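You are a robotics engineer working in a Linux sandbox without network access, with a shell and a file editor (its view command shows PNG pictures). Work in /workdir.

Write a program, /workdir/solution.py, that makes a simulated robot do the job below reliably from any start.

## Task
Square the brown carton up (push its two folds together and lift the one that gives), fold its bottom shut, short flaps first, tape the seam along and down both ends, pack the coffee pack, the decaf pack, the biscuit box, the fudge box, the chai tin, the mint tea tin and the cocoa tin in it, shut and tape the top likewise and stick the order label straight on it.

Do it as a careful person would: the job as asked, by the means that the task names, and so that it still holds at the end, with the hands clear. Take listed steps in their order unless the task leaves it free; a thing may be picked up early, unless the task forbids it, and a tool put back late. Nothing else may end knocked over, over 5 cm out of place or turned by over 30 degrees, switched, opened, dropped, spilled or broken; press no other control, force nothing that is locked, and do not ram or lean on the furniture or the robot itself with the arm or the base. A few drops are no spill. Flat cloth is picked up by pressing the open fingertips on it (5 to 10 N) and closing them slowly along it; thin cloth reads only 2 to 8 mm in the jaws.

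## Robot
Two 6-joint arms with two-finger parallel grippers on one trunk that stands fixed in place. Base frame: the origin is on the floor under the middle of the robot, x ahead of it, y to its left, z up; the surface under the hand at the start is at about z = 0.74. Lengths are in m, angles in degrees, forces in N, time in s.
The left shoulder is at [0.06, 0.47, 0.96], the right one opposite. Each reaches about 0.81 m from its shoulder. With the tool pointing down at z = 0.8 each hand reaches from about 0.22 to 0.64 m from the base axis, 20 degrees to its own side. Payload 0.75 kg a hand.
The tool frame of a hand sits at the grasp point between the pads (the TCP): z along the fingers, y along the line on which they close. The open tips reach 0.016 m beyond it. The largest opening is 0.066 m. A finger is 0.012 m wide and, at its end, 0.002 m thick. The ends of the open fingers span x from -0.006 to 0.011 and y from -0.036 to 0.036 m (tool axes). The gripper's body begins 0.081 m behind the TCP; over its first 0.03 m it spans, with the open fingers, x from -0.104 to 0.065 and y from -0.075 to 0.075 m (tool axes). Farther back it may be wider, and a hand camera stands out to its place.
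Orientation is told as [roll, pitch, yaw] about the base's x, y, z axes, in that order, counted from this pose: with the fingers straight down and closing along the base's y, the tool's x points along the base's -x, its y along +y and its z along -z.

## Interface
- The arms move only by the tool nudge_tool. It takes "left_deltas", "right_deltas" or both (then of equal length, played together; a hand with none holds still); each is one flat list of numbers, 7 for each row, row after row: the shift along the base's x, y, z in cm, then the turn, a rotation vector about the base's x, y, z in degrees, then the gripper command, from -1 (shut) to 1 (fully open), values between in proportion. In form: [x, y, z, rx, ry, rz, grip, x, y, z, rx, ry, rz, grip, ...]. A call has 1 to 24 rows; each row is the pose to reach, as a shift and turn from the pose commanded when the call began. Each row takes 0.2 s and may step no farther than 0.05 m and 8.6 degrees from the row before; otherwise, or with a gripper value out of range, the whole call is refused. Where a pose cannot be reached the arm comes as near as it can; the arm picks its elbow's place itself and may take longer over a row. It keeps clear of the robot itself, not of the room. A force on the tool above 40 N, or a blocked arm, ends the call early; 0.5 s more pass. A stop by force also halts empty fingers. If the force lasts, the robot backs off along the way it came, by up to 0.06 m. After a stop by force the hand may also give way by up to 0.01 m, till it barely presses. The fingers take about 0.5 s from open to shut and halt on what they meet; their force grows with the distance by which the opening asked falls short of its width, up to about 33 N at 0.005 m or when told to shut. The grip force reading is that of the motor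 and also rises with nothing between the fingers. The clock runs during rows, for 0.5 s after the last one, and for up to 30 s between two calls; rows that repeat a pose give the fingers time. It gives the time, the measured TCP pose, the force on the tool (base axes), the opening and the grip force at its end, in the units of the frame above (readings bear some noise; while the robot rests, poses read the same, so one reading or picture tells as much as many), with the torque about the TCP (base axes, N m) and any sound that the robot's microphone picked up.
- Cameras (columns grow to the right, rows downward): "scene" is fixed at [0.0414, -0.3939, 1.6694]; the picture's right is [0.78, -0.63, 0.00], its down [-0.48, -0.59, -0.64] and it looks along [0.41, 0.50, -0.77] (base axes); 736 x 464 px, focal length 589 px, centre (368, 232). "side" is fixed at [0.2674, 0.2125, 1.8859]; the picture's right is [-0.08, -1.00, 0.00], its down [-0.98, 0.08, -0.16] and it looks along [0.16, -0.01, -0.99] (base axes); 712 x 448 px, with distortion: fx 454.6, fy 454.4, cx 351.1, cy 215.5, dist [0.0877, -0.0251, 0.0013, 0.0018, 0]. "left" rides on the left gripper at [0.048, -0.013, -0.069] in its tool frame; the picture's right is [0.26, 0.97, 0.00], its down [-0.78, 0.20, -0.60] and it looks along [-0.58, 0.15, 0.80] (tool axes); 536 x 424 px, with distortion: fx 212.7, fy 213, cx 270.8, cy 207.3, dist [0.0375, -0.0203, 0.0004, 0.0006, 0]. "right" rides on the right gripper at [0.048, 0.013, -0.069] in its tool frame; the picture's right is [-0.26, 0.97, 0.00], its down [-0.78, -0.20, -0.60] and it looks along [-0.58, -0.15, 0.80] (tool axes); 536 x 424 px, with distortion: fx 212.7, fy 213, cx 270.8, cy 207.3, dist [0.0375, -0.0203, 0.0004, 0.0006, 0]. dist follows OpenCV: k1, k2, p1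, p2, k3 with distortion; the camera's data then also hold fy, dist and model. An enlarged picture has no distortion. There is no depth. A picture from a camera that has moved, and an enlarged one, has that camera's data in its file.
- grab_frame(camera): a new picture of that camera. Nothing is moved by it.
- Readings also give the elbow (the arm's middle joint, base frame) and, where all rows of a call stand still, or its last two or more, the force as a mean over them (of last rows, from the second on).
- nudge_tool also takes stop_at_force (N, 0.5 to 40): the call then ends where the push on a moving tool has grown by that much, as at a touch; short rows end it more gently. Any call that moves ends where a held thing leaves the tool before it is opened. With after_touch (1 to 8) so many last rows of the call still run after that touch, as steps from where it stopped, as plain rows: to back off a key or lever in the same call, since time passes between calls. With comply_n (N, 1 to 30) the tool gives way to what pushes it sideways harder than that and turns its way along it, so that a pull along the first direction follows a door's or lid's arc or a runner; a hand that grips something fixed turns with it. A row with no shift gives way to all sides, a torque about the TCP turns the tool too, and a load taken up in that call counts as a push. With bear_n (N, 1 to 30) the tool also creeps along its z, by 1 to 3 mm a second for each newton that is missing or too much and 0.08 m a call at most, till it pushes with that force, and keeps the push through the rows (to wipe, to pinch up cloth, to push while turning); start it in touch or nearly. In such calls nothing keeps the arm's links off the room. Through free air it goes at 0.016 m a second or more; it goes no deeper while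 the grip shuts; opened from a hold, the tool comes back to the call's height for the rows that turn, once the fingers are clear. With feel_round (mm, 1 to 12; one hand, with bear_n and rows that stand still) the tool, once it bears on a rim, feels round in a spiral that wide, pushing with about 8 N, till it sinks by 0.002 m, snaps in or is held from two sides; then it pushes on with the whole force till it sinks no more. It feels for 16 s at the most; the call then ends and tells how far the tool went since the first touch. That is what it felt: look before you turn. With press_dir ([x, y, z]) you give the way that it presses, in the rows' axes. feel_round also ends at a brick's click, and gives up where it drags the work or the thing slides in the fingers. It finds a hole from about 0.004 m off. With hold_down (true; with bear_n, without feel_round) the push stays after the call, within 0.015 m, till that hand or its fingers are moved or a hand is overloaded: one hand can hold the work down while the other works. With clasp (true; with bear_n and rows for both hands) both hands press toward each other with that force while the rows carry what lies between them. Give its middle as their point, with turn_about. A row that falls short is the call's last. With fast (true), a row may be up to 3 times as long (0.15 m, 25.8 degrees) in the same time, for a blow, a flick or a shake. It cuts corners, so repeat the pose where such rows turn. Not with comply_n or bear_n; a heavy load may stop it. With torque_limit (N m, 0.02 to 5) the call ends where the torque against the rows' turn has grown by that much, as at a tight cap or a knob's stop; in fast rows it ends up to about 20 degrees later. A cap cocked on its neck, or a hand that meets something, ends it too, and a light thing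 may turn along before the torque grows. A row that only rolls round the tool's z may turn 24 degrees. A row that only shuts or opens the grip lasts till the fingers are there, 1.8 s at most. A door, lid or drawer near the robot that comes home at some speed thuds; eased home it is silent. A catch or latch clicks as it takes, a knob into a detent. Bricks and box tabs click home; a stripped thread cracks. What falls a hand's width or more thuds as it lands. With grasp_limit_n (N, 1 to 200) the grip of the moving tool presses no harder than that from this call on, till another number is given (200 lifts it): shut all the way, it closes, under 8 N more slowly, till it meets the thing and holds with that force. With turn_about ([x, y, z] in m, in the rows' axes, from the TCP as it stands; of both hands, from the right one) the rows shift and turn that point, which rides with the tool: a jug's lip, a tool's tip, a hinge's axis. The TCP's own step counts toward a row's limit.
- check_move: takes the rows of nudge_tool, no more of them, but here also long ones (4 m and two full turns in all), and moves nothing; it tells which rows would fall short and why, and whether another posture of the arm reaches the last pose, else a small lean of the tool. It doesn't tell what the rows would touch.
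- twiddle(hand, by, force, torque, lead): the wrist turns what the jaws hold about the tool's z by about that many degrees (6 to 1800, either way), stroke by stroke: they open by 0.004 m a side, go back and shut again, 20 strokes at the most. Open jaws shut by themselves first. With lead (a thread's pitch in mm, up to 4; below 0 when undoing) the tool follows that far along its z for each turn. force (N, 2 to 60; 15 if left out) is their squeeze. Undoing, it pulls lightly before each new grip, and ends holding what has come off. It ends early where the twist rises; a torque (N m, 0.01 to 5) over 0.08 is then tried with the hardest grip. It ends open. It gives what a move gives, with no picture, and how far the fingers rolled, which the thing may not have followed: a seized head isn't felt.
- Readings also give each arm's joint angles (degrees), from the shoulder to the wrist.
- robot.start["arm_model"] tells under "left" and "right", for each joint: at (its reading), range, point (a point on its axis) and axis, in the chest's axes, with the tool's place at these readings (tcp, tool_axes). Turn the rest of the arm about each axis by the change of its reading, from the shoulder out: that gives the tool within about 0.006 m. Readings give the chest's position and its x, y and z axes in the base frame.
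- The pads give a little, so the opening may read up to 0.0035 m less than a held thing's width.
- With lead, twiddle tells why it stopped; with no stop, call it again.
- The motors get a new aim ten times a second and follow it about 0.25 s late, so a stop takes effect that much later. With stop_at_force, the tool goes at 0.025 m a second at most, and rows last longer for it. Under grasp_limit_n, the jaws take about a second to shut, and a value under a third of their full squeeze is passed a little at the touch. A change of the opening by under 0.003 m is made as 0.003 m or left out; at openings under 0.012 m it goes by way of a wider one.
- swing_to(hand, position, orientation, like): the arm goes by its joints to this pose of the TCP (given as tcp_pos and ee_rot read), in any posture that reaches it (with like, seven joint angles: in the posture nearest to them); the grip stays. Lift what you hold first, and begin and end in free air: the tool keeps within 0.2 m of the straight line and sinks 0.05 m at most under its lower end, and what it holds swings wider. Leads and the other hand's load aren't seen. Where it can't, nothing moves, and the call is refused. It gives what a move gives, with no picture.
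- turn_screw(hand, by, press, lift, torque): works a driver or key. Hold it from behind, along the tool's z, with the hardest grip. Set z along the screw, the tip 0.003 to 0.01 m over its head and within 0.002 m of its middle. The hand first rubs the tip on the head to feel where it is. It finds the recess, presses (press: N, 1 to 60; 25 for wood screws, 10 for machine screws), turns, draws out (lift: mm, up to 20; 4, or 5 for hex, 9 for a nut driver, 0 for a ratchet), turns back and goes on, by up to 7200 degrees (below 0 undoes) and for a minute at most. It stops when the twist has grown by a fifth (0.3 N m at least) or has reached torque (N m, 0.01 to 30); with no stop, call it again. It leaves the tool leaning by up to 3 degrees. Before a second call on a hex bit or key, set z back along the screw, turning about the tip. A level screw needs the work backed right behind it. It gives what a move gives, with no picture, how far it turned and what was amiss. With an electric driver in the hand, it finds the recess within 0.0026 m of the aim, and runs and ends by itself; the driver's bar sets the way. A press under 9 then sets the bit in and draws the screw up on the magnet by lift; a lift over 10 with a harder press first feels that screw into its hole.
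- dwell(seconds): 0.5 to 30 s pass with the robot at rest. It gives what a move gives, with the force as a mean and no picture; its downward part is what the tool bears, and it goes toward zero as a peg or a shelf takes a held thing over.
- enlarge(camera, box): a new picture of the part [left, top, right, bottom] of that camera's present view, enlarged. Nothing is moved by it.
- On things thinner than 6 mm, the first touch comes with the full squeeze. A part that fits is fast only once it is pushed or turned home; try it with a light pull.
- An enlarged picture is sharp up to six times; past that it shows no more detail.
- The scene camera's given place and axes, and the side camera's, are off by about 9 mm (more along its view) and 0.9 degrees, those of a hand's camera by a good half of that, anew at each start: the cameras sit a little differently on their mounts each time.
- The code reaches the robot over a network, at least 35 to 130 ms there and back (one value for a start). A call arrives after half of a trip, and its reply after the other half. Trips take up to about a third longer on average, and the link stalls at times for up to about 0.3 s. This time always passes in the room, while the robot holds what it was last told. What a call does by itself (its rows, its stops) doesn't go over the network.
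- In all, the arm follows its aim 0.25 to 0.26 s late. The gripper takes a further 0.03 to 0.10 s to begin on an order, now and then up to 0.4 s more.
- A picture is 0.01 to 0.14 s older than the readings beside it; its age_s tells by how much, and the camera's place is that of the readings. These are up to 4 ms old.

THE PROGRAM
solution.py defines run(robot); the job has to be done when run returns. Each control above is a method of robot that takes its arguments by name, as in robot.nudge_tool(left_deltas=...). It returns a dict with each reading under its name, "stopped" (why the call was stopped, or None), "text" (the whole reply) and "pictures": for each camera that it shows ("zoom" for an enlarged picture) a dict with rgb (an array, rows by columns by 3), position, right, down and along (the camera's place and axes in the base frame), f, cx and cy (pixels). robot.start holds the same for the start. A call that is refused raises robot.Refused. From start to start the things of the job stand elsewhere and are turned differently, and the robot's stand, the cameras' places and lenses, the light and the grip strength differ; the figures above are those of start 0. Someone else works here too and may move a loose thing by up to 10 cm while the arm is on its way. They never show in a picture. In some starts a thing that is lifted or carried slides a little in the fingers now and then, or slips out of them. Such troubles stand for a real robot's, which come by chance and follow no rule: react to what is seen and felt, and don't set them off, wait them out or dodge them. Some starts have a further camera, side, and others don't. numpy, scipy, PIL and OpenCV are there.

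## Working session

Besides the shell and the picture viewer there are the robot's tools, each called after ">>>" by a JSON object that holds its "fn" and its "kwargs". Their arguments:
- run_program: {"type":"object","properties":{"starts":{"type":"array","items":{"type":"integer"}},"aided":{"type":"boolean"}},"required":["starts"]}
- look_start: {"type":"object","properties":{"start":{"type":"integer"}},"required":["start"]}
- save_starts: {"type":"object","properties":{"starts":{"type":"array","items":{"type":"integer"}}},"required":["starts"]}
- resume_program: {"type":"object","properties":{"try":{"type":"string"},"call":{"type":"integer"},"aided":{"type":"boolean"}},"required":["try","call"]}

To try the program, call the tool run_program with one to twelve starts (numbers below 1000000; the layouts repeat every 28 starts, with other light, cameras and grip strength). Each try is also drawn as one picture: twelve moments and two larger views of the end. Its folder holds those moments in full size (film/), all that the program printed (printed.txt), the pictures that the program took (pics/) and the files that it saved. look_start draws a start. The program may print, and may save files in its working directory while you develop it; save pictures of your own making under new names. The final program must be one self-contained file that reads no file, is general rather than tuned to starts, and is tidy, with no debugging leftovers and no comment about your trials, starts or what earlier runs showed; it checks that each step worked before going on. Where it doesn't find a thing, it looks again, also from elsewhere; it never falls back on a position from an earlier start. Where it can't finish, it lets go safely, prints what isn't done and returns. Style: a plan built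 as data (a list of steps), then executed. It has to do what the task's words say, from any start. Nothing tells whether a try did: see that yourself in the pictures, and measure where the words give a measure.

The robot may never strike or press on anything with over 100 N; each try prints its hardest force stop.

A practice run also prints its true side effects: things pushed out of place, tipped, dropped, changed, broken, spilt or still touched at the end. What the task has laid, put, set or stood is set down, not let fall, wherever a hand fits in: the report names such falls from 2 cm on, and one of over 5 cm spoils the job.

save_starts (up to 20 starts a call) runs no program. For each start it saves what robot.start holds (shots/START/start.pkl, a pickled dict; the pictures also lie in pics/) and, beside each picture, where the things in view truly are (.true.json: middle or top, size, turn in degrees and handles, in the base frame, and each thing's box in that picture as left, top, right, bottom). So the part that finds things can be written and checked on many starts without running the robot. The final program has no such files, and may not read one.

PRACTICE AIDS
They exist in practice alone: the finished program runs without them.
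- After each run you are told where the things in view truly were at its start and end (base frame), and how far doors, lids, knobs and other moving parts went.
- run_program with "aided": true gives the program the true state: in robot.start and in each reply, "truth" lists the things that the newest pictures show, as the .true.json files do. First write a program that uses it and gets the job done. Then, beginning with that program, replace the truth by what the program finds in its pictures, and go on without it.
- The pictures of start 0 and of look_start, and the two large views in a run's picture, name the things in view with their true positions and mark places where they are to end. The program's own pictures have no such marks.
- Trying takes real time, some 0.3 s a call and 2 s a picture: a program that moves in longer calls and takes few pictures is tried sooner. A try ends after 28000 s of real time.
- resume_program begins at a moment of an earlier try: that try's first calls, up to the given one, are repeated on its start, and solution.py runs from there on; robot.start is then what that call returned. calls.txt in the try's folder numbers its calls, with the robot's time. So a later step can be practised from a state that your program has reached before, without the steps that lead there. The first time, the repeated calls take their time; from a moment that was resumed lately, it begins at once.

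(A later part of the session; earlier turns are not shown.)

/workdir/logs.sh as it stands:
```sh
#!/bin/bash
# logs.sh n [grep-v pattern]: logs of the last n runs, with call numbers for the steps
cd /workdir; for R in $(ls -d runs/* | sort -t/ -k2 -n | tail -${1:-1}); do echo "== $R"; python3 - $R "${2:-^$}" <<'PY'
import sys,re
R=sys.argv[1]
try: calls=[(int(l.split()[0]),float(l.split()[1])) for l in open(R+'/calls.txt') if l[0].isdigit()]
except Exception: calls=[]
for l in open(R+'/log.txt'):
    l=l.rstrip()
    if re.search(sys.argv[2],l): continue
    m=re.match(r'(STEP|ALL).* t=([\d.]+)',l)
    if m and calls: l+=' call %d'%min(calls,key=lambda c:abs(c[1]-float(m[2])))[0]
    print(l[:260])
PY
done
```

>>> {"fn": "resume_program", "kwargs": {"try": "116_start6", "call": 158, "aided": true}}

```text
start 6: the program ran to its end; ended at 344 s after 39 calls; force stops 0; side effects: none; picture: runs/117_start6/film.png
truly, at the start (base frame, m): brown carton middle [0.5, -0.035, 0.742], turned -90.0 degrees; coffee pack middle [0.401, 0.21, 0.757], turned 21.0 degrees; brown carton inside top [0.455, -0.035, 0.828], turned -90.0 degrees; decaf pack middle [0.561, 0.382, 0.757], turned -132.0 degrees; biscuit box middle [0.56, 0.18, 0.755], turned -88.0 degrees; fudge box middle [0.663, 0.158, 0.754], turned 84.0 degrees; chai tin middle [0.681, 0.352, 0.758], turned -111.0 degrees; mint tea tin middle [0.443, 0.369, 0.758], turned 122.0 degrees; cocoa tin middle [0.357, 0.319, 0.758], turned 59.0 degrees; order label middle [0.745, -0.42, 0.815], turned -90.0 degrees; brown carton front bottom flap middle [0.406, -0.035, 0.742], turned to 0.0 degrees (shut 90.0, open 0.0); brown carton left bottom flap middle [0.41, 0.0, 0.749], turned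 to 0.0 degrees (shut 90.0, open 0.0); brown carton back bottom flap middle [0.406, -0.205, 0.752], turned to 0.0 degrees (shut 90.0, open 0.0); brown carton left wall middle [0.5, 0.0, 0.749], turned to 2.0 degrees (shut 90.0, open 0.0); brown carton back wall middle [0.5, -0.205, 0.752], turned to 178.0 degrees (shut 90.0, open 0.0); brown carton left top flap middle [0.59, 0.0, 0.749], turned to 0.0 degrees (shut 90.0, open 0.0)
truly, at the end (base frame, m): brown carton middle [0.436, 0.028, 0.876], turned 163.0 degrees; coffee pack middle [0.401, 0.21, 0.757], turned 21.0 degrees; brown carton inside top [0.41, -0.055, 0.921], turned 163.0 degrees; decaf pack middle [0.561, 0.382, 0.757], turned -132.0 degrees; biscuit box middle [0.56, 0.18, 0.755], turned -88.0 degrees; fudge box middle [0.663, 0.158, 0.754], turned 84.0 degrees; chai tin middle [0.681, 0.352, 0.758], turned -111.0 degrees; mint tea tin middle [0.443, 0.369, 0.758], turned 122.0 degrees; cocoa tin middle [0.357, 0.319, 0.758], turned 59.0 degrees; order label middle [0.745, -0.42, 0.815], turned -90.0 degrees; brown carton front bottom flap middle [0.423, -0.013, 0.927], turned to 90.3 degrees (shut 90.0, open 0.0); brown carton right bottom flap middle [0.331, -0.032, 0.922], turned to 91.9 degrees (shut 90.0, open 0.0); brown carton right wall middle [0.29, -0.018, 0.876], turned to 87.7 degrees (shut 90.0, open 0.0); brown carton left bottom flap middle [0.483, -0.076, 0.921], turned to 93.4 degrees (shut 90.0, open 0.0); brown carton back bottom flap middle [0.391, -0.094, 0.927], turned to 90.3 degrees (shut 90.0, open 0.0); red tape gun middle [0.512, -0.476, 0.769], turned 10.0 degrees
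truly, parts that move: brown carton front bottom flap turns from 90 (shut) to 0 (open) degrees: 0 at the start, 0 to 90.4 on the way, 90.3 at the end; brown carton left bottom flap turns from 90 (shut) to 0 (open) degrees: 0 at the start, 0 to 93.4 on the way, 93.4 at the end; brown carton back bottom flap turns from 90 (shut) to 0 (open) degrees: 0 at the start, 0 to 90.3 on the way, 90.3 at the end; brown carton left wall turns from 90 (shut) to 0 (open) degrees: 2 at the start, 2 to 87.7 on the way, 87.7 at the end; brown carton back wall turns from 90 (shut) to 0 (open) degrees: 178 at the start, 92.2 to 178 on the way, 92.3 at the end; brown carton left top flap turns from 90 (shut) to 0 (open) degrees: 0 at the start, 0 to 0 on the way, -0 at the end; brown carton right bottom flap turns from 90 (shut) to 0 (open) degrees: 91.9 at the start, 91.9 to 91.9 on the way, 91.9 at the end; brown carton right wall turns from 90 (shut) to 0 (open) degrees: 87.8 at the start, 87.7 to 87.8 on the way, 87.7 at the end
```

```bash
cd /workdir; ./logs.sh 1
```

```text
== runs/117_start6
resume (np.float64(0.0), (6, 0))
0.86 0.08 0.57 ('(-12,4,1)', '(0,3,-3)') (14,-5,-2) (12,-4,-2)
0.86 0.08 0.585 ('(-14,5,1)', '(0,-1,6)') (16,-6,-2) (11,-5,-3)
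0.86 0.08 0.595 ('(-14,5,0)', '(-1,2,3)') (18,-7,-3) (13,-4,-3)
0.86 0.08 0.602 ('(-12,5,0)', '(1,0,8)') (16,-6,-2) (12,-5,-3)
0.86 0.2 0.57 ('(-13,4,0)', '(1,-1,5)') (14,-5,-3) (12,-4,-2)
0.86 0.2 0.585 ('(-12,4,1)', '(-1,0,4)') (16,-6,-3) (11,-4,-3)
0.86 0.2 0.595 ('(-13,5,1)', '(-1,1,1)') (18,-6,-2) (12,-4,-3)
0.86 0.2 0.602 ('(-12,4,1)', '(0,1,7)') (17,-6,-3) (12,-4,-3)
1.1 0.1 0.57 ('(-9,4,-5)', '(0,1,4)') (12,-4,4) (10,-4,4)
1.1 0.1 0.585 ('(-11,3,-5)', '(-1,-1,0)') (12,-4,6) (10,-4,4)
1.1 0.1 0.595 ('(-11,3,-7)', '(-2,0,-3)') (15,-5,6) (10,-4,6)
1.1 0.1 0.602 ('(-10,4,-6)', '(-2,-1,-1)') (15,-5,7) (10,-3,5)
```

```bash
cd /workdir; ls; ls src; wc -l src/*.py; cat build.sh; cat src/core.py
```

```text
__pycache__
build.sh
cal
calib1.py
lay.pkl
logs.sh
mont.py
off.py
old
pics
runs
shots
show.sh
solution.py
src
start0
states
t1.py
t10.py
t11.py
t12.py
t13.py
t14.py
t15.py
t16.py
t17.py
t18.py
t19.py
t2.py
t20.py
t21.py
t22.py
t23.py
t24.py
t25.py
t26.py
t27.py
t28.py
t3.py
t4.py
t5.py
t6.py
t7.py
t8.py
t9.py
tools.py
truecal.pkl
u1.py
u2.py
u3.py
u4.py
u5.py
v
calib.py
core.py
dev.py
fold.py
job.py
opts.py
pack.py
plan.py
rig.py
see.py
tape.py
   83 src/calib.py
  236 src/core.py
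  161 src/dev.py
  241 src/fold.py
  184 src/job.py
   12 src/opts.py
   64 src/pack.py
   42 src/plan.py
  187 src/rig.py
  410 src/see.py
  130 src/tape.py
 1750 total
#!/bin/bash
# build.sh [final] : concatenates the sources into solution.py
cd /workdir; F="core see calib rig job fold tape pack label plan"; [ "$1" != final ] && F="$F dev opts"
for f in $F; do [ -f src/$f.py ] && { cat src/$f.py; echo; echo; }; done | sed -e :a -e '/^\n*$/{$d;N;ba' -e '}' > solution.py; python3 -m py_compile solution.py
import math
from itertools import product
import numpy as np
import cv2
from scipy.spatial.transform import Rotation
from scipy.spatial import ConvexHull

# ---------------------------------------------------------------- geometry

X, Y, Z = np.eye(3)
DOWN = np.diag([-1.0, 1.0, -1.0])


def vec(*a):
    return np.array(a, float)


def unit(v):
    v = np.asarray(v, float)
    return v / np.linalg.norm(v)


def norm(v):
    return float(np.linalg.norm(v))


def from_turn(v):
    """The rotation of a rotation vector in degrees."""
    return cv2.Rodrigues(np.radians(v))[0]


def rot(axis, deg):
    return from_turn(unit(axis) * deg)


def turn_of(R):
    """The rotation vector of a rotation, in degrees."""
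    return np.degrees(Rotation.from_matrix(R).as_rotvec())


def heading(deg):
    return vec(math.cos(math.radians(deg)), math.sin(math.radians(deg)), 0.0)


def wrap(deg, period=360.0):
    return (deg + period / 2) % period - period / 2


class Pose:
    """A rigid transform: a point and three axes (the columns of R)."""

    def __init__(self, p=(0, 0, 0), R=None):
        self.p = np.array(p, float)
        self.R = np.eye(3) if R is None else np.array(R, float)

    def __matmul__(self, other):
        if isinstance(other, Pose):
            return Pose(self.p + self.R @ other.p, self.R @ other.R)
        return np.asarray(other, float) @ self.R.T + self.p

    def inv(self):
        return Pose(-self.R.T @ self.p, self.R.T)

    def shifted(self, d):
        return Pose(self.p + d, self.R)

    def back(self, distance):
        return self.shifted(-distance * self.R[:, 2])

    def turned(self, axis, deg, about=None):
        about = self.p if about is None else about
        Q = rot(axis, deg)
        return Pose(about + Q @ (self.p - about), Q @ self.R)

    def toward(self, other, t):
        return Pose(self.p + t * (other.p - self.p), from_turn(t * turn_of(other.R @ self.R.T)) @ self.R)

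    def gap(self, other):
        return norm(other.p - self.p), norm(turn_of(other.R @ self.R.T))


def tool_axes(along, closing):
    """Tool axes with the fingers along one direction, closing as near as can be along another."""
    z = unit(along)
    y = unit(closing - z * np.dot(closing, z))
    return np.column_stack([np.cross(y, z), y, z])


def lean(tilt, toward):
    """A direction tilted from straight down toward a heading."""
    return heading(toward) * math.sin(math.radians(tilt)) - Z * math.cos(math.radians(tilt))


def fingertip(point, axes, off=0.0):
    """The tool pose that has a fingertip, so far off the middle along the closing line, at a point."""
    return Pose(point - axes @ vec(0.0025, off, 0.016), axes)


def jaws(width):
    """The gripper command for an opening."""
    return float(np.clip(width / 0.033 - 1, -1, 1))


# ---------------------------------------------------------------- arms

UPPER_ARM, UPPER_BEND, FOREARM, HAND = 0.3059, 11.31, 0.300, 0.200
JOINT_DRAG = vec(0.13, 0.62, 0.40, 0.28, 0.18, 0.22)  # degrees by which friction holds each joint back
JOINT_STIFFNESS = vec(1.25, 5.5, 4.8, 1.0, 2.1, 0.8)  # N m for each degree
# the corners of the hand's rail, its two cameras and its motor, in tool axes
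HAND_HULL = np.array([[x, y, z] for x in (-0.02, 0.02) for y in (-0.075, -0.04, 0.04, 0.075) for z in (-0.081, -0.111)]
                     + [[0.065, y, z] for y in (-0.025, 0.025) for z in (-0.06, -0.095)]
                     + [[x, y, z] for x in (-0.104, -0.065) for y in (-0.025, 0.025) for z in (-0.095, -0.145)]
                     + [[x, y, z] for x in (-0.035, 0.035) for y in (-0.035, 0.035) for z in (-0.14, -0.19, -0.235)])
# balls (x, y, z, radius) that cover one finger, counted from its pad, and the rest of the hand, in tool axes
FINGER_BALLS = np.array([[0.0025, 0.001, 0.011, 0.006], [0.002, 0.006, -0.012, 0.010], [0, 0.011, -0.036, 0.014], [0, 0.015, -0.06, 0.019]])
HAND_BALLS = np.array([[0, y, -0.098, 0.026] for y in (-0.055, -0.02, 0.02, 0.055)]
                      + [[0.045, 0, -0.078, 0.028], [-0.082, 0, -0.12, 0.035], [-0.045, 0, -0.11, 0.02],
                         [0, 0, -0.14, 0.042], [0, 0, -0.19, 0.045], [0, 0, -0.22, 0.048]])
BEAM_FRONT, BEAM_TOP = 0.16, 0.85  # the beam that carries the arms
JOINT_RANGE = np.array([[-175, 175], [-104, 70], [2, 178], [-175, 175], [-105, 126], [-175, 175]], float)


class Arm:
    """One arm: its kinematics, its last reading and the pose that it is told to hold."""

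    def __init__(self, name, start):
        self.name = name
        self.side = 1.0 if name == "left" else -1.0
        self.shoulder = np.array(start["arm_model"][name]["point"][1]) + start["chest position"]
        self.offsets, self.lens = np.zeros(6), Pose()
        self.grey = self.clear = self.tips = None
        self.read(start)
        self.aim, self.sent = self.pose, self.told
        self.sag, self.sense, self.load = np.zeros(6), np.zeros(6), np.zeros(3)
        self.grip = 1.0 if self.opening > 0.06 else -1.0
        self.carry()

    def carry(self, balls=np.zeros((0, 4)), weight=0.0, centre=np.zeros(3), contact=np.zeros(3)):
        """Notes what the hand holds: its shape, its weight and centre, and the point that it pushes with, in tool axes."""
        self.carried, self.weight, self.centre, self.contact = balls, weight, centre, contact

    def read(self, reply):
        get = lambda key: reply[self.name + "_" + key]
        self.told = Pose(get("tcp_pos"), Rotation.from_euler("xyz", get("ee_rot"), degrees=True).as_matrix() @ DOWN)
        self.joints = np.delete(np.array(get("joint angles"), float), 2)
        self.pose = self.correction(self.joints) @ self.told
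        self.force = np.array(get("force"), float)
        self.torque = np.array(get("ft_torque"), float)
        self.opening = get("opening")

    def correction(self, q):
        """What the joints' offsets do to the tool's pose in this posture."""
        return self.chain(q + self.offsets)[2] @ self.chain(q)[2].inv()

    def posture(self, pose, near):
        """The joint readings, nearest to the given ones, at which the tool truly has this pose."""
        q = min(self.postures(pose)[0], key=lambda q: np.abs(wrap(q - near)).sum())
        return q - self.offsets

    def give(self, q, force):
        """By how much the joints give way when the tool pushes with a force and bears what it carries."""
        if not (force.any() or self.weight):
            return np.zeros(6)
        work = lambda tool: (tool @ self.contact) @ force + (tool @ self.centre)[2] * self.weight
        at = work(self.chain(q)[2])
        return vec(*[work(self.chain(q + step)[2]) - at for step in np.degrees(1e-4) * np.eye(6)]) / 1e-4 / JOINT_STIFFNESS

    def order(self, pose, force, before):
        """The pose to command, so that the tool truly gets to this one and pushes there with a force, and its posture."""
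        q = self.posture(pose, before)
        self.sense = np.clip(self.sense + wrap(q - before) / 0.1, -1, 1)
        lead = self.chain(q + JOINT_DRAG * self.sense + self.give(q, force))[2] @ self.chain(q + self.offsets)[2].inv()
        order = lead @ pose
        return Pose(order.p + self.sag[:3], from_turn(self.sag[3:]) @ order.R), q

    def learn_sag(self):
        """Takes what a free move fell short by as the arm's sag."""
        miss = np.r_[self.aim.p - self.pose.p, turn_of(self.aim.R @ self.pose.R.T)]
        most = vec(0.012, 0.012, 0.03, 6, 6, 6)
        self.sag = np.clip(self.sag + 0.8 * miss, -most, most)

    def felt(self):
        """The force on the point of contact, from the joints' torques less their friction and the weight carried."""
        q = self.joints + self.offsets
        tool = self.chain(q)[2]
        moved = [self.chain(q + step)[2] for step in np.degrees(1e-4) * np.eye(6)]
        rates = lambda point: np.array([other @ point - tool @ point for other in moved]) / 1e-4
        spins = np.radians([turn_of(other.R @ tool.R.T) for other in moved]) / 1e-4
        friction = JOINT_DRAG * JOINT_STIFFNESS
        torques = rates(np.zeros(3)) @ self.force + spins @ self.torque + rates(self.centre)[:, 2] * self.weight + friction * self.sense
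        trust = 1 / (friction * (1 - 0.7 * np.abs(self.sense)))
        return np.linalg.lstsq(np.vstack([rates(self.contact) * trust[:, None], np.eye(3) / 10]), np.r_[torques * trust, 0, 0, 0], rcond=None)[0]

    def slack(self, pose):
        """How many degrees (or thrice as many millimetres) the arm has to spare at this pose; below 0 it can't take it."""
        (q, _), span = self.postures(pose)
        hull = pose @ HAND_HULL
        beam = np.maximum(hull[:, 0] - BEAM_FRONT, hull[:, 2] - BEAM_TOP).min()
        return min((q - JOINT_RANGE[:, 0]).min(), (JOINT_RANGE[:, 1] - q).min(), q[4] - 8,
                   (UPPER_ARM + FOREARM - 0.008 - span) / 0.003, beam / 0.003)

    def chain(self, q):
        """The elbow, the wrist and the tool pose at these joint angles."""
        base = rot(Z, -self.side * q[0])
        elbow = self.shoulder + base @ rot(Y, q[1] + UPPER_BEND) @ Z * UPPER_ARM
        fore = base @ rot(Y, q[1] + q[2])
        wrist = elbow + fore @ Z * FOREARM
        R = fore @ rot(Z, -self.side * q[3]) @ rot(Y, q[4]) @ rot(Z, -self.side * q[5])
        return elbow, wrist, Pose(wrist + R @ Z * HAND, R)

    def balls(self, q, opening):
        """Balls that cover the arm at these joint angles, and what it carries."""
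        elbow, wrist, tool = self.chain(q)
        finger = FINGER_BALLS + vec(0, opening / 2, 0, 0)
        hand = np.vstack([finger, finger * vec(1, -1, 1, 1), HAND_BALLS, self.carried])
        share = np.linspace(0.2, 1, 5)[:, None]
        links = np.vstack([self.shoulder + share * (elbow - self.shoulder), wrist + share * (elbow - wrist)])
        return np.vstack([tool @ hand[:, :3], links]), np.r_[hand[:, 3], np.full(len(links), 0.045)]

    def postures(self, pose):
        """The two sets of joint angles (elbow up) that give a tool pose, and how far the wrist is stretched out."""
        w = pose.p - pose.R[:, 2] * HAND - self.shoulder
        span = norm(w)
        d = min(max(span, 0.05), UPPER_ARM + FOREARM - 1e-6)
        yaw = math.degrees(math.atan2(w[1], w[0]))
        lean = math.degrees(math.atan2(math.hypot(w[0], w[1]), w[2]))
        inner = math.degrees(math.acos((UPPER_ARM ** 2 + d * d - FOREARM ** 2) / (2 * UPPER_ARM * d)))
        bend = math.degrees(math.acos((d * d - UPPER_ARM ** 2 - FOREARM ** 2) / (2 * UPPER_ARM * FOREARM)))
        q1, q2 = lean - inner - UPPER_BEND, bend + UPPER_BEND
        M = (rot(Z, yaw) @ rot(Y, q1 + q2)).T @ pose.R
        b = math.degrees(math.acos(min(1.0, max(-1.0, M[2, 2]))))
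        a = math.degrees(math.atan2(M[1, 2], M[0, 2]))
        c = math.degrees(math.atan2(M[2, 1], -M[2, 0]))
        s = -self.side
        return [vec(s * yaw, q1, q2, wrap(s * a), b, wrap(s * c)),
                vec(s * yaw, q1, q2, wrap(s * a + 180), -b, wrap(s * c + 180))], span
```

```bash
cd /workdir; cat src/see.py
```

```text
# ---------------------------------------------------------------- pictures

TABLE = 0.74


class View:
    """A picture with the camera that took it."""

    def __init__(self, data, arm=None):
        self.rgb = np.ascontiguousarray(data["rgb"])
        R = np.column_stack([data["right"], data["down"], data["along"]])
        self.pose = self.told = Pose(data["position"], Rotation.from_matrix(R).as_matrix())
        self.K = np.array([[data["f"], 0, data["cx"]], [0, data.get("fy", data["f"]), data["cy"]], [0, 0, 1.0]])
        self.dist = np.array(data.get("dist", np.zeros(5)), float)
        self.size = np.array(self.rgb.shape[1::-1])
        self.clear = np.ones(self.rgb.shape[:2], bool)
        self.arm, self.masks = arm, {}
        if arm:
            self.joints = arm.joints
            self.in_hand = arm.told.inv() @ self.told
            self.tool = arm.chain(arm.joints)[2].inv() @ arm.told
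            self.place()

    def place(self):
        """Puts a hand camera where the arm's calibration says it was."""
        arm = self.arm
        self.pose = arm.chain(self.joints + arm.offsets)[2] @ self.tool @ arm.lens @ self.in_hand

    def grey(self):
        """Samples of the table's colour."""
        grid = np.array([[x, y, TABLE] for x in np.arange(0.3, 0.62, 0.01) for y in np.arange(-0.6, 0.6, 0.01)])
        rgb = self.at(self.rgb, self.project(grid[self.sees(grid)])).astype(float)
        return rgb[(rgb.min(1) > 0.75 * rgb.max(1)) & (rgb.max(1) > 45)]

    def balance(self, grey):
        """Scales the colours so that the table is 1 in each."""
        self.light = cv2.GaussianBlur((self.rgb / grey).astype(np.float32), (0, 0), 0.7)
        self.hsv = cv2.cvtColor(self.light, cv2.COLOR_RGB2HSV)

    def at(self, picture, pixels):
        px = np.clip(pixels.astype(int), 0, self.size - 1)
        return picture[px[:, 1], px[:, 0]]

    def sees(self, points, margin=2):
        c, px = self.pose.inv() @ points, self.project(points)
        ahead = c[:, 2] > 0.55 * np.hypot(c[:, 0], c[:, 1]) + 0.01
        return ahead & np.all((px > margin) & (px < self.size - margin), 1) & self.at(self.clear, px)

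    def project(self, points):
        c = self.pose.inv() @ np.atleast_2d(points)
        depth = np.maximum(c[:, 2], 1e-3)
        x, y = c[:, 0] / depth, c[:, 1] / depth
        k1, k2, p1, p2, k3 = self.dist
        r2 = np.minimum(x * x + y * y, 3.0)
        g = 1 + r2 * (k1 + r2 * (k2 + r2 * k3))
        u = x * g + 2 * p1 * x * y + p2 * (r2 + 2 * x * x)
        v = y * g + 2 * p2 * x * y + p1 * (r2 + 2 * y * y)
        return np.column_stack([u * self.K[0, 0] + self.K[0, 2], v * self.K[1, 1] + self.K[1, 2]])

    def sights(self, pixels):
        """The directions of pixels, in the camera's axes."""
        if not len(pixels):
            return np.zeros((0, 3))
        n = cv2.undistortPoints(np.asarray(pixels, float).reshape(-1, 1, 2), self.K, self.dist).reshape(-1, 2)
        return units(np.column_stack([n, np.ones(len(n))]))

    def on_level(self, pixels, z):
        d = self.sights(pixels) @ self.pose.R.T
        return self.pose.p + d * ((z - self.pose.p[2]) / np.minimum(d[:, 2], -1e-3))[:, None]


def units(v):
    return v / np.linalg.norm(v, axis=-1, keepdims=True)


class Colour:
    """A hue with the saturation and brightness (the table's is 1) that go with it."""

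    def __init__(self, hue, spread, saturation, brightness=(0.15, 9.0), tint=None):
        self.hue, self.spread, self.saturation, self.brightness = hue, spread, saturation, brightness
        rgb = cv2.cvtColor(np.float32([[[hue, 1, 1]]]), cv2.COLOR_HSV2RGB)[0, 0]
        self.tint = np.float32(unit(rgb - rgb.mean()) if tint is None else tint)

    def mask(self, view):
        if self not in view.masks:
            h, s, v = cv2.split(view.hsv)
            view.masks[self] = ((np.abs(wrap(h - self.hue)) <= self.spread) & (s >= self.saturation[0]) & (s <= self.saturation[1])
                                & (v >= self.brightness[0]) & (v <= self.brightness[1]))
        return view.masks[self]


CARD = Colour(32, 11, (0.24, 0.66))
TAPE = Colour(31, 10, (0.62, 1))
ROLL = Colour(31, 11, (0.33, 1))
RED = Colour(3, 11, (0.5, 1))
BLACK = Colour(0, 180, (0, 0.4), (0, 0.55), tint=-np.ones(3) / 6)
DARK = Colour(0, 180, (0, 0.4), (0, 0.4))
WHITE = Colour(0, 180, (0, 0.25), (1.15, 9), tint=np.ones(3) / 6)

# ---------------------------------------------------------------- shapes


def block(size, at=(0, 0, 0), rounded=0.0):
    """The corners of a block that stands on the point given."""
    signs = np.array([[a, b, c] for a in (-1, 1) for b in (-1, 1) for c in (-1, 1)])
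    cuts = 0.586 * rounded * (1 - np.eye(3)) if rounded else np.zeros((1, 3))
    return np.vstack([signs * (np.array(size) / 2 - cut) for cut in cuts]) + at + Z * size[2] / 2


def drum(radius, height, at):
    return np.array([heading(a) * radius + Z * z for a in range(0, 360, 15) for z in (0, height)]) + at


def edges_of(points):
    """The edges of a convex body: for each, its two ends and the normals of its two faces."""
    hull = ConvexHull(points)
    normal = hull.equations[:, :3]
    return np.array([[*points[np.delete(corners, k)], normal[i], normal[j]]
                     for i, corners in enumerate(hull.simplices) for k, j in enumerate(hull.neighbors[i])
                     if i < j and normal[i] @ normal[j] < 0.999])


def border(a, b, face, outward):
    """The free edge of a thin sheet."""
    return [a, b, face, unit(0.05 * outward - face)]


class Thing:
    """A rigid thing of coloured parts, [(colour, edges), ...].

    It is searched for by blocks, [(colour, size, foot), ...], and kept clear of by its bulk, (size, foot).
    """

    def __init__(self, name, parts, blocks, period=180, bulk=None):
        self.name, self.parts, self.blocks, self.period = name, parts, blocks, period
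        self.size, self.foot = map(np.array, bulk or blocks[0][1:])
        self.state = self.pose = None
        self.pieces, self.on_table = [self], True

    def arrange(self, state):
        """Stands it on the table at (x, y, yaw)."""
        self.state = np.array(state, float)
        self.pose = Pose(vec(*state[:2], TABLE), rot(Z, state[2]))

    def bulk(self):
        return [(self.pose @ Pose(self.foot + Z * self.size[2] / 2), self.size)] if self.pose and self.on_table else []

    def gap(self, point):
        """How far from a point its bulk lies, seen from above."""
        return norm(np.maximum(np.abs(self.pose.inv() @ vec(*point[:2], TABLE) - self.foot) - self.size / 2, 0)[:2])

    def shadow(self, view):
        return np.zeros(view.clear.shape, bool)


def packet(name, size, colour, rounded=0.0):
    return Thing(name, [(colour, edges_of(block(size, rounded=rounded)))], [(colour, size, (0, 0, 0))])


def tin(name, colour):
    shape = np.vstack([block((0.0454, 0.0454, 0.001)), block((0.0474, 0.0474, 0.0001), (0, 0, 0.0357))])
    return Thing(name, [(colour, edges_of(shape))], [(colour, (0.048, 0.048, 0.036), (0, 0, 0))], 90)


def goods():
    return [packet("coffee pack", (0.095, 0.048, 0.034), BLACK, 0.006),
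            packet("decaf pack", (0.095, 0.048, 0.034), Colour(223, 14, (0.42, 1)), 0.0065),
            packet("biscuit box", (0.1, 0.045, 0.03), Colour(43, 7, (0.62, 1))),
            packet("fudge box", (0.075, 0.045, 0.028), Colour(338, 12, (0.28, 0.8))),
            tin("chai tin", Colour(3, 11, (0.36, 1))),
            tin("mint tea tin", Colour(115, 30, (0.22, 1))),
            tin("cocoa tin", Colour(22, 7, (0.55, 1)))]


def flat_carton():
    """The flat carton about its middle: the flaps' edges lie along y, the folds along x."""
    edges = [border(vec(0.137 * s, -0.202, 0.0138), vec(0.137 * s, 0.032, 0.0138), Z, s * X) for s in (-1, 1)]
    for y, low, high in ((-0.204, 0.006, 0.0138), (0.203, 0.0005, 0.008)):
        edges += [[vec(-0.045, y, z), vec(0.045, y, z), face, Y * np.sign(y)] for z, face in ((low, -Z), (high, Z))]
        edges += [[vec(0.055 * s, y - 0.001 * np.sign(y), z), vec(0.128 * s, y - 0.001 * np.sign(y), z), face, Y * np.sign(y)]
                  for s in (-1, 1) for z, face in ((low, -Z), (high, Z))]
    return Thing("flat carton", [(CARD, np.array(edges))], [(CARD, (0.272, 0.407, 0.004), (0, 0, 0.006))])


def tape_gun():
    """The gun lying on its side, about the middle of its outline: x runs from the handle to the roller."""
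    handle, roll = (RED, (0.1305, 0.022, 0.03), (-0.08825, -0.017, 0.014)), (0.036, 0.0085, 0.005)
    parts = [(RED, block(*handle[1:], 0.006)), (ROLL, drum(0.054, 0.048, roll)), (RED, drum(0.0357, 0.001, roll + 0.0474 * Z))]
    return Thing("tape gun", [(colour, edges_of(shape)) for colour, shape in parts],
                 [handle, (RED, (0.06, 0.06, 0.002), (*roll[:2], 0.052))], 360, ((0.307, 0.125, 0.058), (0, 0, 0)))


def order_label():
    """The label on its feeder: x runs from its free end inward."""
    size, foot = (0.114, 0.076, 0.0002), (0, 0, 0.075)
    return Thing("order label", [(WHITE, edges_of(block(size, foot)))], [(WHITE, size, foot)], 180, ((0.15, 0.11, 0.075), (0.018, 0, 0)))


LENGTH, WIDTH, FLAP, BOARD = 0.24, 0.17, 0.086, 0.0035
SPANS, HINGES = vec(WIDTH, LENGTH, WIDTH, LENGTH), vec(0.047, 0.051, 0.047, 0.051)  # of the walls toward +x, +y, -x and -y
PANELS = np.column_stack([np.r_[SPANS + 2 * BOARD, SPANS - 0.006, SPANS - 0.006], np.full(12, BOARD), np.r_[2 * HINGES, np.full(8, FLAP)]])
SHEAR, LOWER, UPPER, SHORT, LONG = 3, [4, 5, 6, 7], [8, 9, 10, 11], [8, 10], [9, 11]  # places in the carton's state


class Carton:
    """Four walls and eight flaps; its x runs along the long walls, its z along the tube.

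    Its state holds x, y, yaw, the angle between the walls and how far each flap is folded in. Lying, it is
    placed by the wall that it lies on, else by its middle. A flap has the same number as a piece and in the state.
    """

    name = "carton"

    def __init__(self):
        self.pieces = [Thing("panel", [(CARD, edges_of(block(size)))], [(CARD, size, (0, 0, 0))]) for size in PANELS]
        self.state = self.pose = None
        self.lying = self.on_table = True

    def arrange(self, state):
        self.state = np.array(state, float)
        facing, across = heading(90 - state[SHEAR]), heading(180 - state[SHEAR])
        outward = np.tile([facing, Y, -facing, -Y], (3, 1))
        middles = np.tile([X * LENGTH, across * WIDTH, -X * LENGTH, -across * WIDTH], (3, 1)) / 2 + outward * BOARD / 2
        folds = np.radians(np.r_[np.zeros(4), state[4:]])[:, None]
        up = np.repeat([Z, -Z, Z], 4, 0) * np.cos(folds) - outward * np.sin(folds)
        along = np.cross(Z, outward)
        R = rot(Z, state[2]) @ (np.column_stack([Y, Z, X]) if self.lying else np.eye(3))
        axes = R @ np.stack([along, np.cross(up, along), up], 2)
        feet = (middles + np.r_[-HINGES, -HINGES, HINGES][:, None] * Z) @ R.T
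        corners = feet[:, None] + (np.array([[-0.5, 0, 0], [0.5, 0, 0], [0.5, 0, 1], [-0.5, 0, 1]]) * PANELS[:, None]) @ axes.transpose(0, 2, 1)
        lowest = (corners[..., 2].min(1) - np.abs(axes[:, 2, 1]) * BOARD / 2).min()
        self.pose = Pose(vec(*(state[:2] - self.lying * (R @ middles[3])[:2]), TABLE - lowest), R)
        self.corners = corners + self.pose.p
        for piece, foot, own in zip(self.pieces, feet, axes):
            piece.pose = Pose(self.pose.p + foot, own)

    def expect(self, places, values):
        state = self.state.copy()
        state[places] = values
        self.arrange(state)

    @property
    def top(self):
        """The frame in the middle between the upper long flaps' hinges."""
        return self.pose @ Pose(Z * HINGES[1])

    def bulk(self):
        return [block for piece in self.pieces for block in piece.bulk()] if self.on_table else []

    def shadow(self, view, shrink=1):
        """Where a picture, made so many times smaller, should show it."""
        mask = np.zeros(view.size[::-1] // shrink, np.uint8)
        for corners in view.project(self.corners.reshape(-1, 3)).reshape(-1, 4, 2):
            cv2.fillConvexPoly(mask, np.int32(16 * np.clip(corners / shrink - 0.5, -1500, 1500)), 1, shift=4)
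        return mask > 0


# ---------------------------------------------------------------- fitting


def solve(misses, x, sigma, soft, rounds=4, likely=None):
    """Makes the misses small, paying little heed to those well over `soft`; x keeps within about sigma of what is likely."""
    likely, x = x if likely is None else likely, np.array(x, float)
    for _ in range(rounds):
        r = misses(x)
        J = np.column_stack([(misses(x + 1e-3 * step) - r) / 1e-3 for step in np.diag(sigma)])
        weight = 0.25 / (soft ** 2 + r ** 2)
        step = np.linalg.solve(J.T @ (J * weight[:, None]) + np.eye(len(x)), -J.T @ (weight * r) - (x - likely) / sigma)
        x += step * sigma
        if np.abs(step).max() < 0.003:
            break
    return x, misses(x)


def trace(view, thing, reach, covered=None):
    """Finds a thing's outline within so many pixels of where it should be, but where other pieces cover the background.

    Gives rows of (sight, edge's start, edge's end), and for how many it looked.
    """
    found, sought = [np.zeros((0, 3, 3))], 0
    eye = thing.pose.inv() @ view.pose.p
    for colour, edges in thing.parts:
        a, b, one, other = edges.transpose(1, 0, 2)
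        rim = np.sum(one * (eye - a), 1) * np.sum(other * (eye - a), 1) < 0
        a, b, out = a[rim], b[rim], (one + other)[rim]
        across = units(np.cross(a - eye, b - eye))
        flip = (np.sum(across * out, 1) < 0)[:, None]
        a, b, across = np.where(flip, b, a), np.where(flip, a, b), np.where(flip, -across, across)
        length = view.K[0, 0] * np.linalg.norm(units(a - eye) - units(b - eye), axis=1)
        count = np.where(length < 3, 0, np.ceil(np.sqrt(length / 2))).astype(int)
        if not count.sum():
            continue
        which = np.repeat(np.arange(len(a)), count)
        points = a[which] + (b - a)[which] * np.concatenate([(np.arange(n) + 1) / (n + 1) for n in count])[:, None]
        px = view.project(thing.pose @ points)
        normal = units(view.project(thing.pose @ (points + 1e-4 * across[which])) - px + 1e-9)
        open_to_view = view.sees(thing.pose @ points, 5) & view.at(view.clear, px + 3 * normal)
        if covered is not None:
            open_to_view &= ~(view.at(covered, px + 2.5 * normal) | view.at(covered, px + 6 * normal))
        steps = np.arange(-reach - 3, reach + 3.1, 0.5)
        line = np.float32(px[:, None] + steps[:, None] * normal[:, None] - 0.5)
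        tint = cv2.remap(view.light, line[..., 0], line[..., 1], cv2.INTER_LINEAR) @ colour.tint
        fall = np.minimum(tint[:, 3:-9], tint[:, 1:-11] + 0.05) - np.maximum(tint[:, 9:-3], tint[:, 12:])
        best, rows = 6 + np.argmax(fall * (1 - 0.2 * np.abs(steps[6:-6]) / reach), 1), np.arange(len(px))
        near = tint[rows[:, None], best[:, None] + np.arange(-4, 5)]
        slope = np.maximum(-np.diff(near, axis=1), 0) ** 2 + 1e-12
        px = px + normal * (steps[best] + slope @ np.arange(-1.75, 1.8, 0.5) / slope.sum(1))[:, None]
        own = colour.mask(view)
        open_to_view &= view.at(view.clear, px + 3 * normal)
        if colour is not BLACK:
            open_to_view &= ~view.at(DARK.mask(view), px + 3 * normal)
        ok = open_to_view & (fall[rows, best - 6] > 0.045) & (view.at(own, px - 1.5 * normal) | view.at(own, px - 2.5 * normal))
        found.append(np.stack([view.sights(px[ok]), a[which][ok], b[which][ok]], 1))
        sought += open_to_view.sum()
    return np.concatenate(found), sought


def off_edge(view, thing, traced):
    """By how many pixels traced points lie outside the thing's edges."""
    eye = thing.pose.inv() @ view.pose
    across = units(np.cross(traced[:, 1] - eye.p, traced[:, 2] - eye.p))
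    return view.K[0, 0] * np.sum(across * (traced[:, 0] @ eye.R.T), 1)


def paint(views, colour, heights, cells):
    """For places on the table: 1 where the views agree on a body of this colour between two heights, -1 where on none."""
    votes, weights = 0.0, 0.1
    for view in views:
        mask = cv2.morphologyEx(colour.mask(view).astype(np.uint8), cv2.MORPH_CLOSE, np.ones((5, 5))) > 0
        levels = [np.column_stack([cells, np.full(len(cells), TABLE + z)]) for z in heights]
        seen = np.array([view.sees(points) for points in levels])
        filled = np.all(~seen | [view.at(mask, view.project(points)) for points in levels], 0)
        steep = np.maximum(units(view.pose.p - levels[0])[:, 2], 0) ** 2
        weight = steep * np.where(filled, seen.mean(0), 1.0)
        votes, weights = votes + weight * (2.0 * filled - 1), weights + weight
    return votes / weights


def search(views, thing, area, avoid=(), cell=0.004):
    """The likeliest place (x, y, yaw) of a thing within an area (two corners), and how well it fits, from 0 to 1."""
    reach = max(norm(np.abs(foot[:2]) + np.array(size[:2]) / 2) for _, size, foot in thing.blocks) + 0.015
    half = math.ceil(reach / cell)
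    xs, ys = (np.arange(low - half * cell, high + half * cell, cell) for low, high in zip(*area))
    cells = np.stack(np.meshgrid(xs, ys, indexing="ij"), -1)
    maps = [np.float32(paint(views, colour, (foot[2] + 0.25 * size[2], foot[2] + size[2]), cells.reshape(-1, 2))).reshape(cells.shape[:2])
            for colour, size, foot in thing.blocks]
    free = np.ones(cells.shape[:2], bool)
    for at, radius in avoid:
        free &= np.linalg.norm(cells - at[:2], axis=-1) > radius
    local = np.stack(np.meshgrid(*[np.arange(-half, half + 1) * cell] * 2, indexing="ij"), -1)
    best = (None, -1.0)
    for yaw in np.arange(-thing.period / 2, thing.period / 2, min(15.0, 0.6 / reach)):
        fit = 0.0
        for (_, size, foot), painted in zip(thing.blocks, maps):
            beyond = (np.abs(local @ rot(Z, yaw)[:2, :2] - foot[:2]) - np.array(size[:2]) / 2).max(-1)
            core, ring = (beyond < 0) & (beyond > -0.03), (beyond > 0.002) & (beyond < 0.012)
            fit = fit + cv2.filter2D(painted, -1, np.float32(core / core.sum() - ring / ring.sum()), borderType=cv2.BORDER_CONSTANT)
        fit = np.where(free, fit / 2 / len(maps), -1)[half:-half, half:-half]
        i, j = np.unravel_index(np.argmax(fit), fit.shape)
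        if fit[i, j] > best[1]:
            best = (vec(*cells[i + half, j + half], yaw), float(fit[i, j]))
    return best


def refine(views, thing, sigma=(0.05, 0.05, 10)):
    """Fits a thing's state, where sigma lets it vary, to its outline; gives the share of the outline in view that fits."""
    sigma, state = np.array(sigma, float), thing.state.copy()
    free = sigma > 0
    likely = state[free]
    for reach, soft in ((9, 3.0), (5, 1.2), (3, 0.6)):
        shadows = [thing.shadow(view) for view in views]
        traces = [(view, piece, *trace(view, piece, reach, covered)) for view, covered in zip(views, shadows) for piece in thing.pieces]
        if sum(len(t[2]) for t in traces) < 8:
            return 0.0

        def misses(x):
            state[free] = x
            thing.arrange(state)
            return np.concatenate([off_edge(*t[:3]) for t in traces if len(t[2])])
        left = solve(misses, state[free], sigma[free], soft, likely=likely)[1]
    return float(np.sum(np.abs(left) < 2) / (sum(t[3] for t in traces) + 3))


def climb(score, state, sigma):
    """Steps a state, by ever smaller shares of sigma, to where the score is greatest."""
    best = score(state)
    for size in (1, 0.5, 0.25, 0.12):
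        before = -np.inf
        while best > before:
            before = best
            for step in size * np.diag(sigma)[sigma > 0]:
                best, state = max([(best, state)] + [(score(trial), trial) for trial in (state + step, state - step)], key=lambda t: t[0])
    return state


def match(views, carton, sigma):
    """Lays the carton over the card that the views show, from afar; gives the share of it in view that shows as card."""
    likely, maps = carton.state, []
    for view in views:
        card = CARD.mask(view)
        shown = np.float32(np.where(card, 1, -1) * (view.clear & (card | ~(BLACK.mask(view) | TAPE.mask(view)))))
        area = (4 * norm(view.pose.p - carton.pose.p) / view.K[0, 0]) ** 2
        maps.append(area * cv2.resize(shown, tuple(view.size // 4), interpolation=cv2.INTER_AREA))
    under = lambda: np.concatenate([shown[carton.shadow(view, 4)] for view, shown in zip(views, maps)])

    def score(state):
        carton.arrange(state)
        return under().sum() - 2e-4 * np.sum(np.abs(state - likely) / np.maximum(sigma, 1e-9))
    carton.arrange(climb(score, climb(score, likely, sigma * (np.arange(12) < 3)), sigma))
    return float(np.maximum(under(), 0).sum() / (np.abs(under()).sum() + 1e-4))
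```

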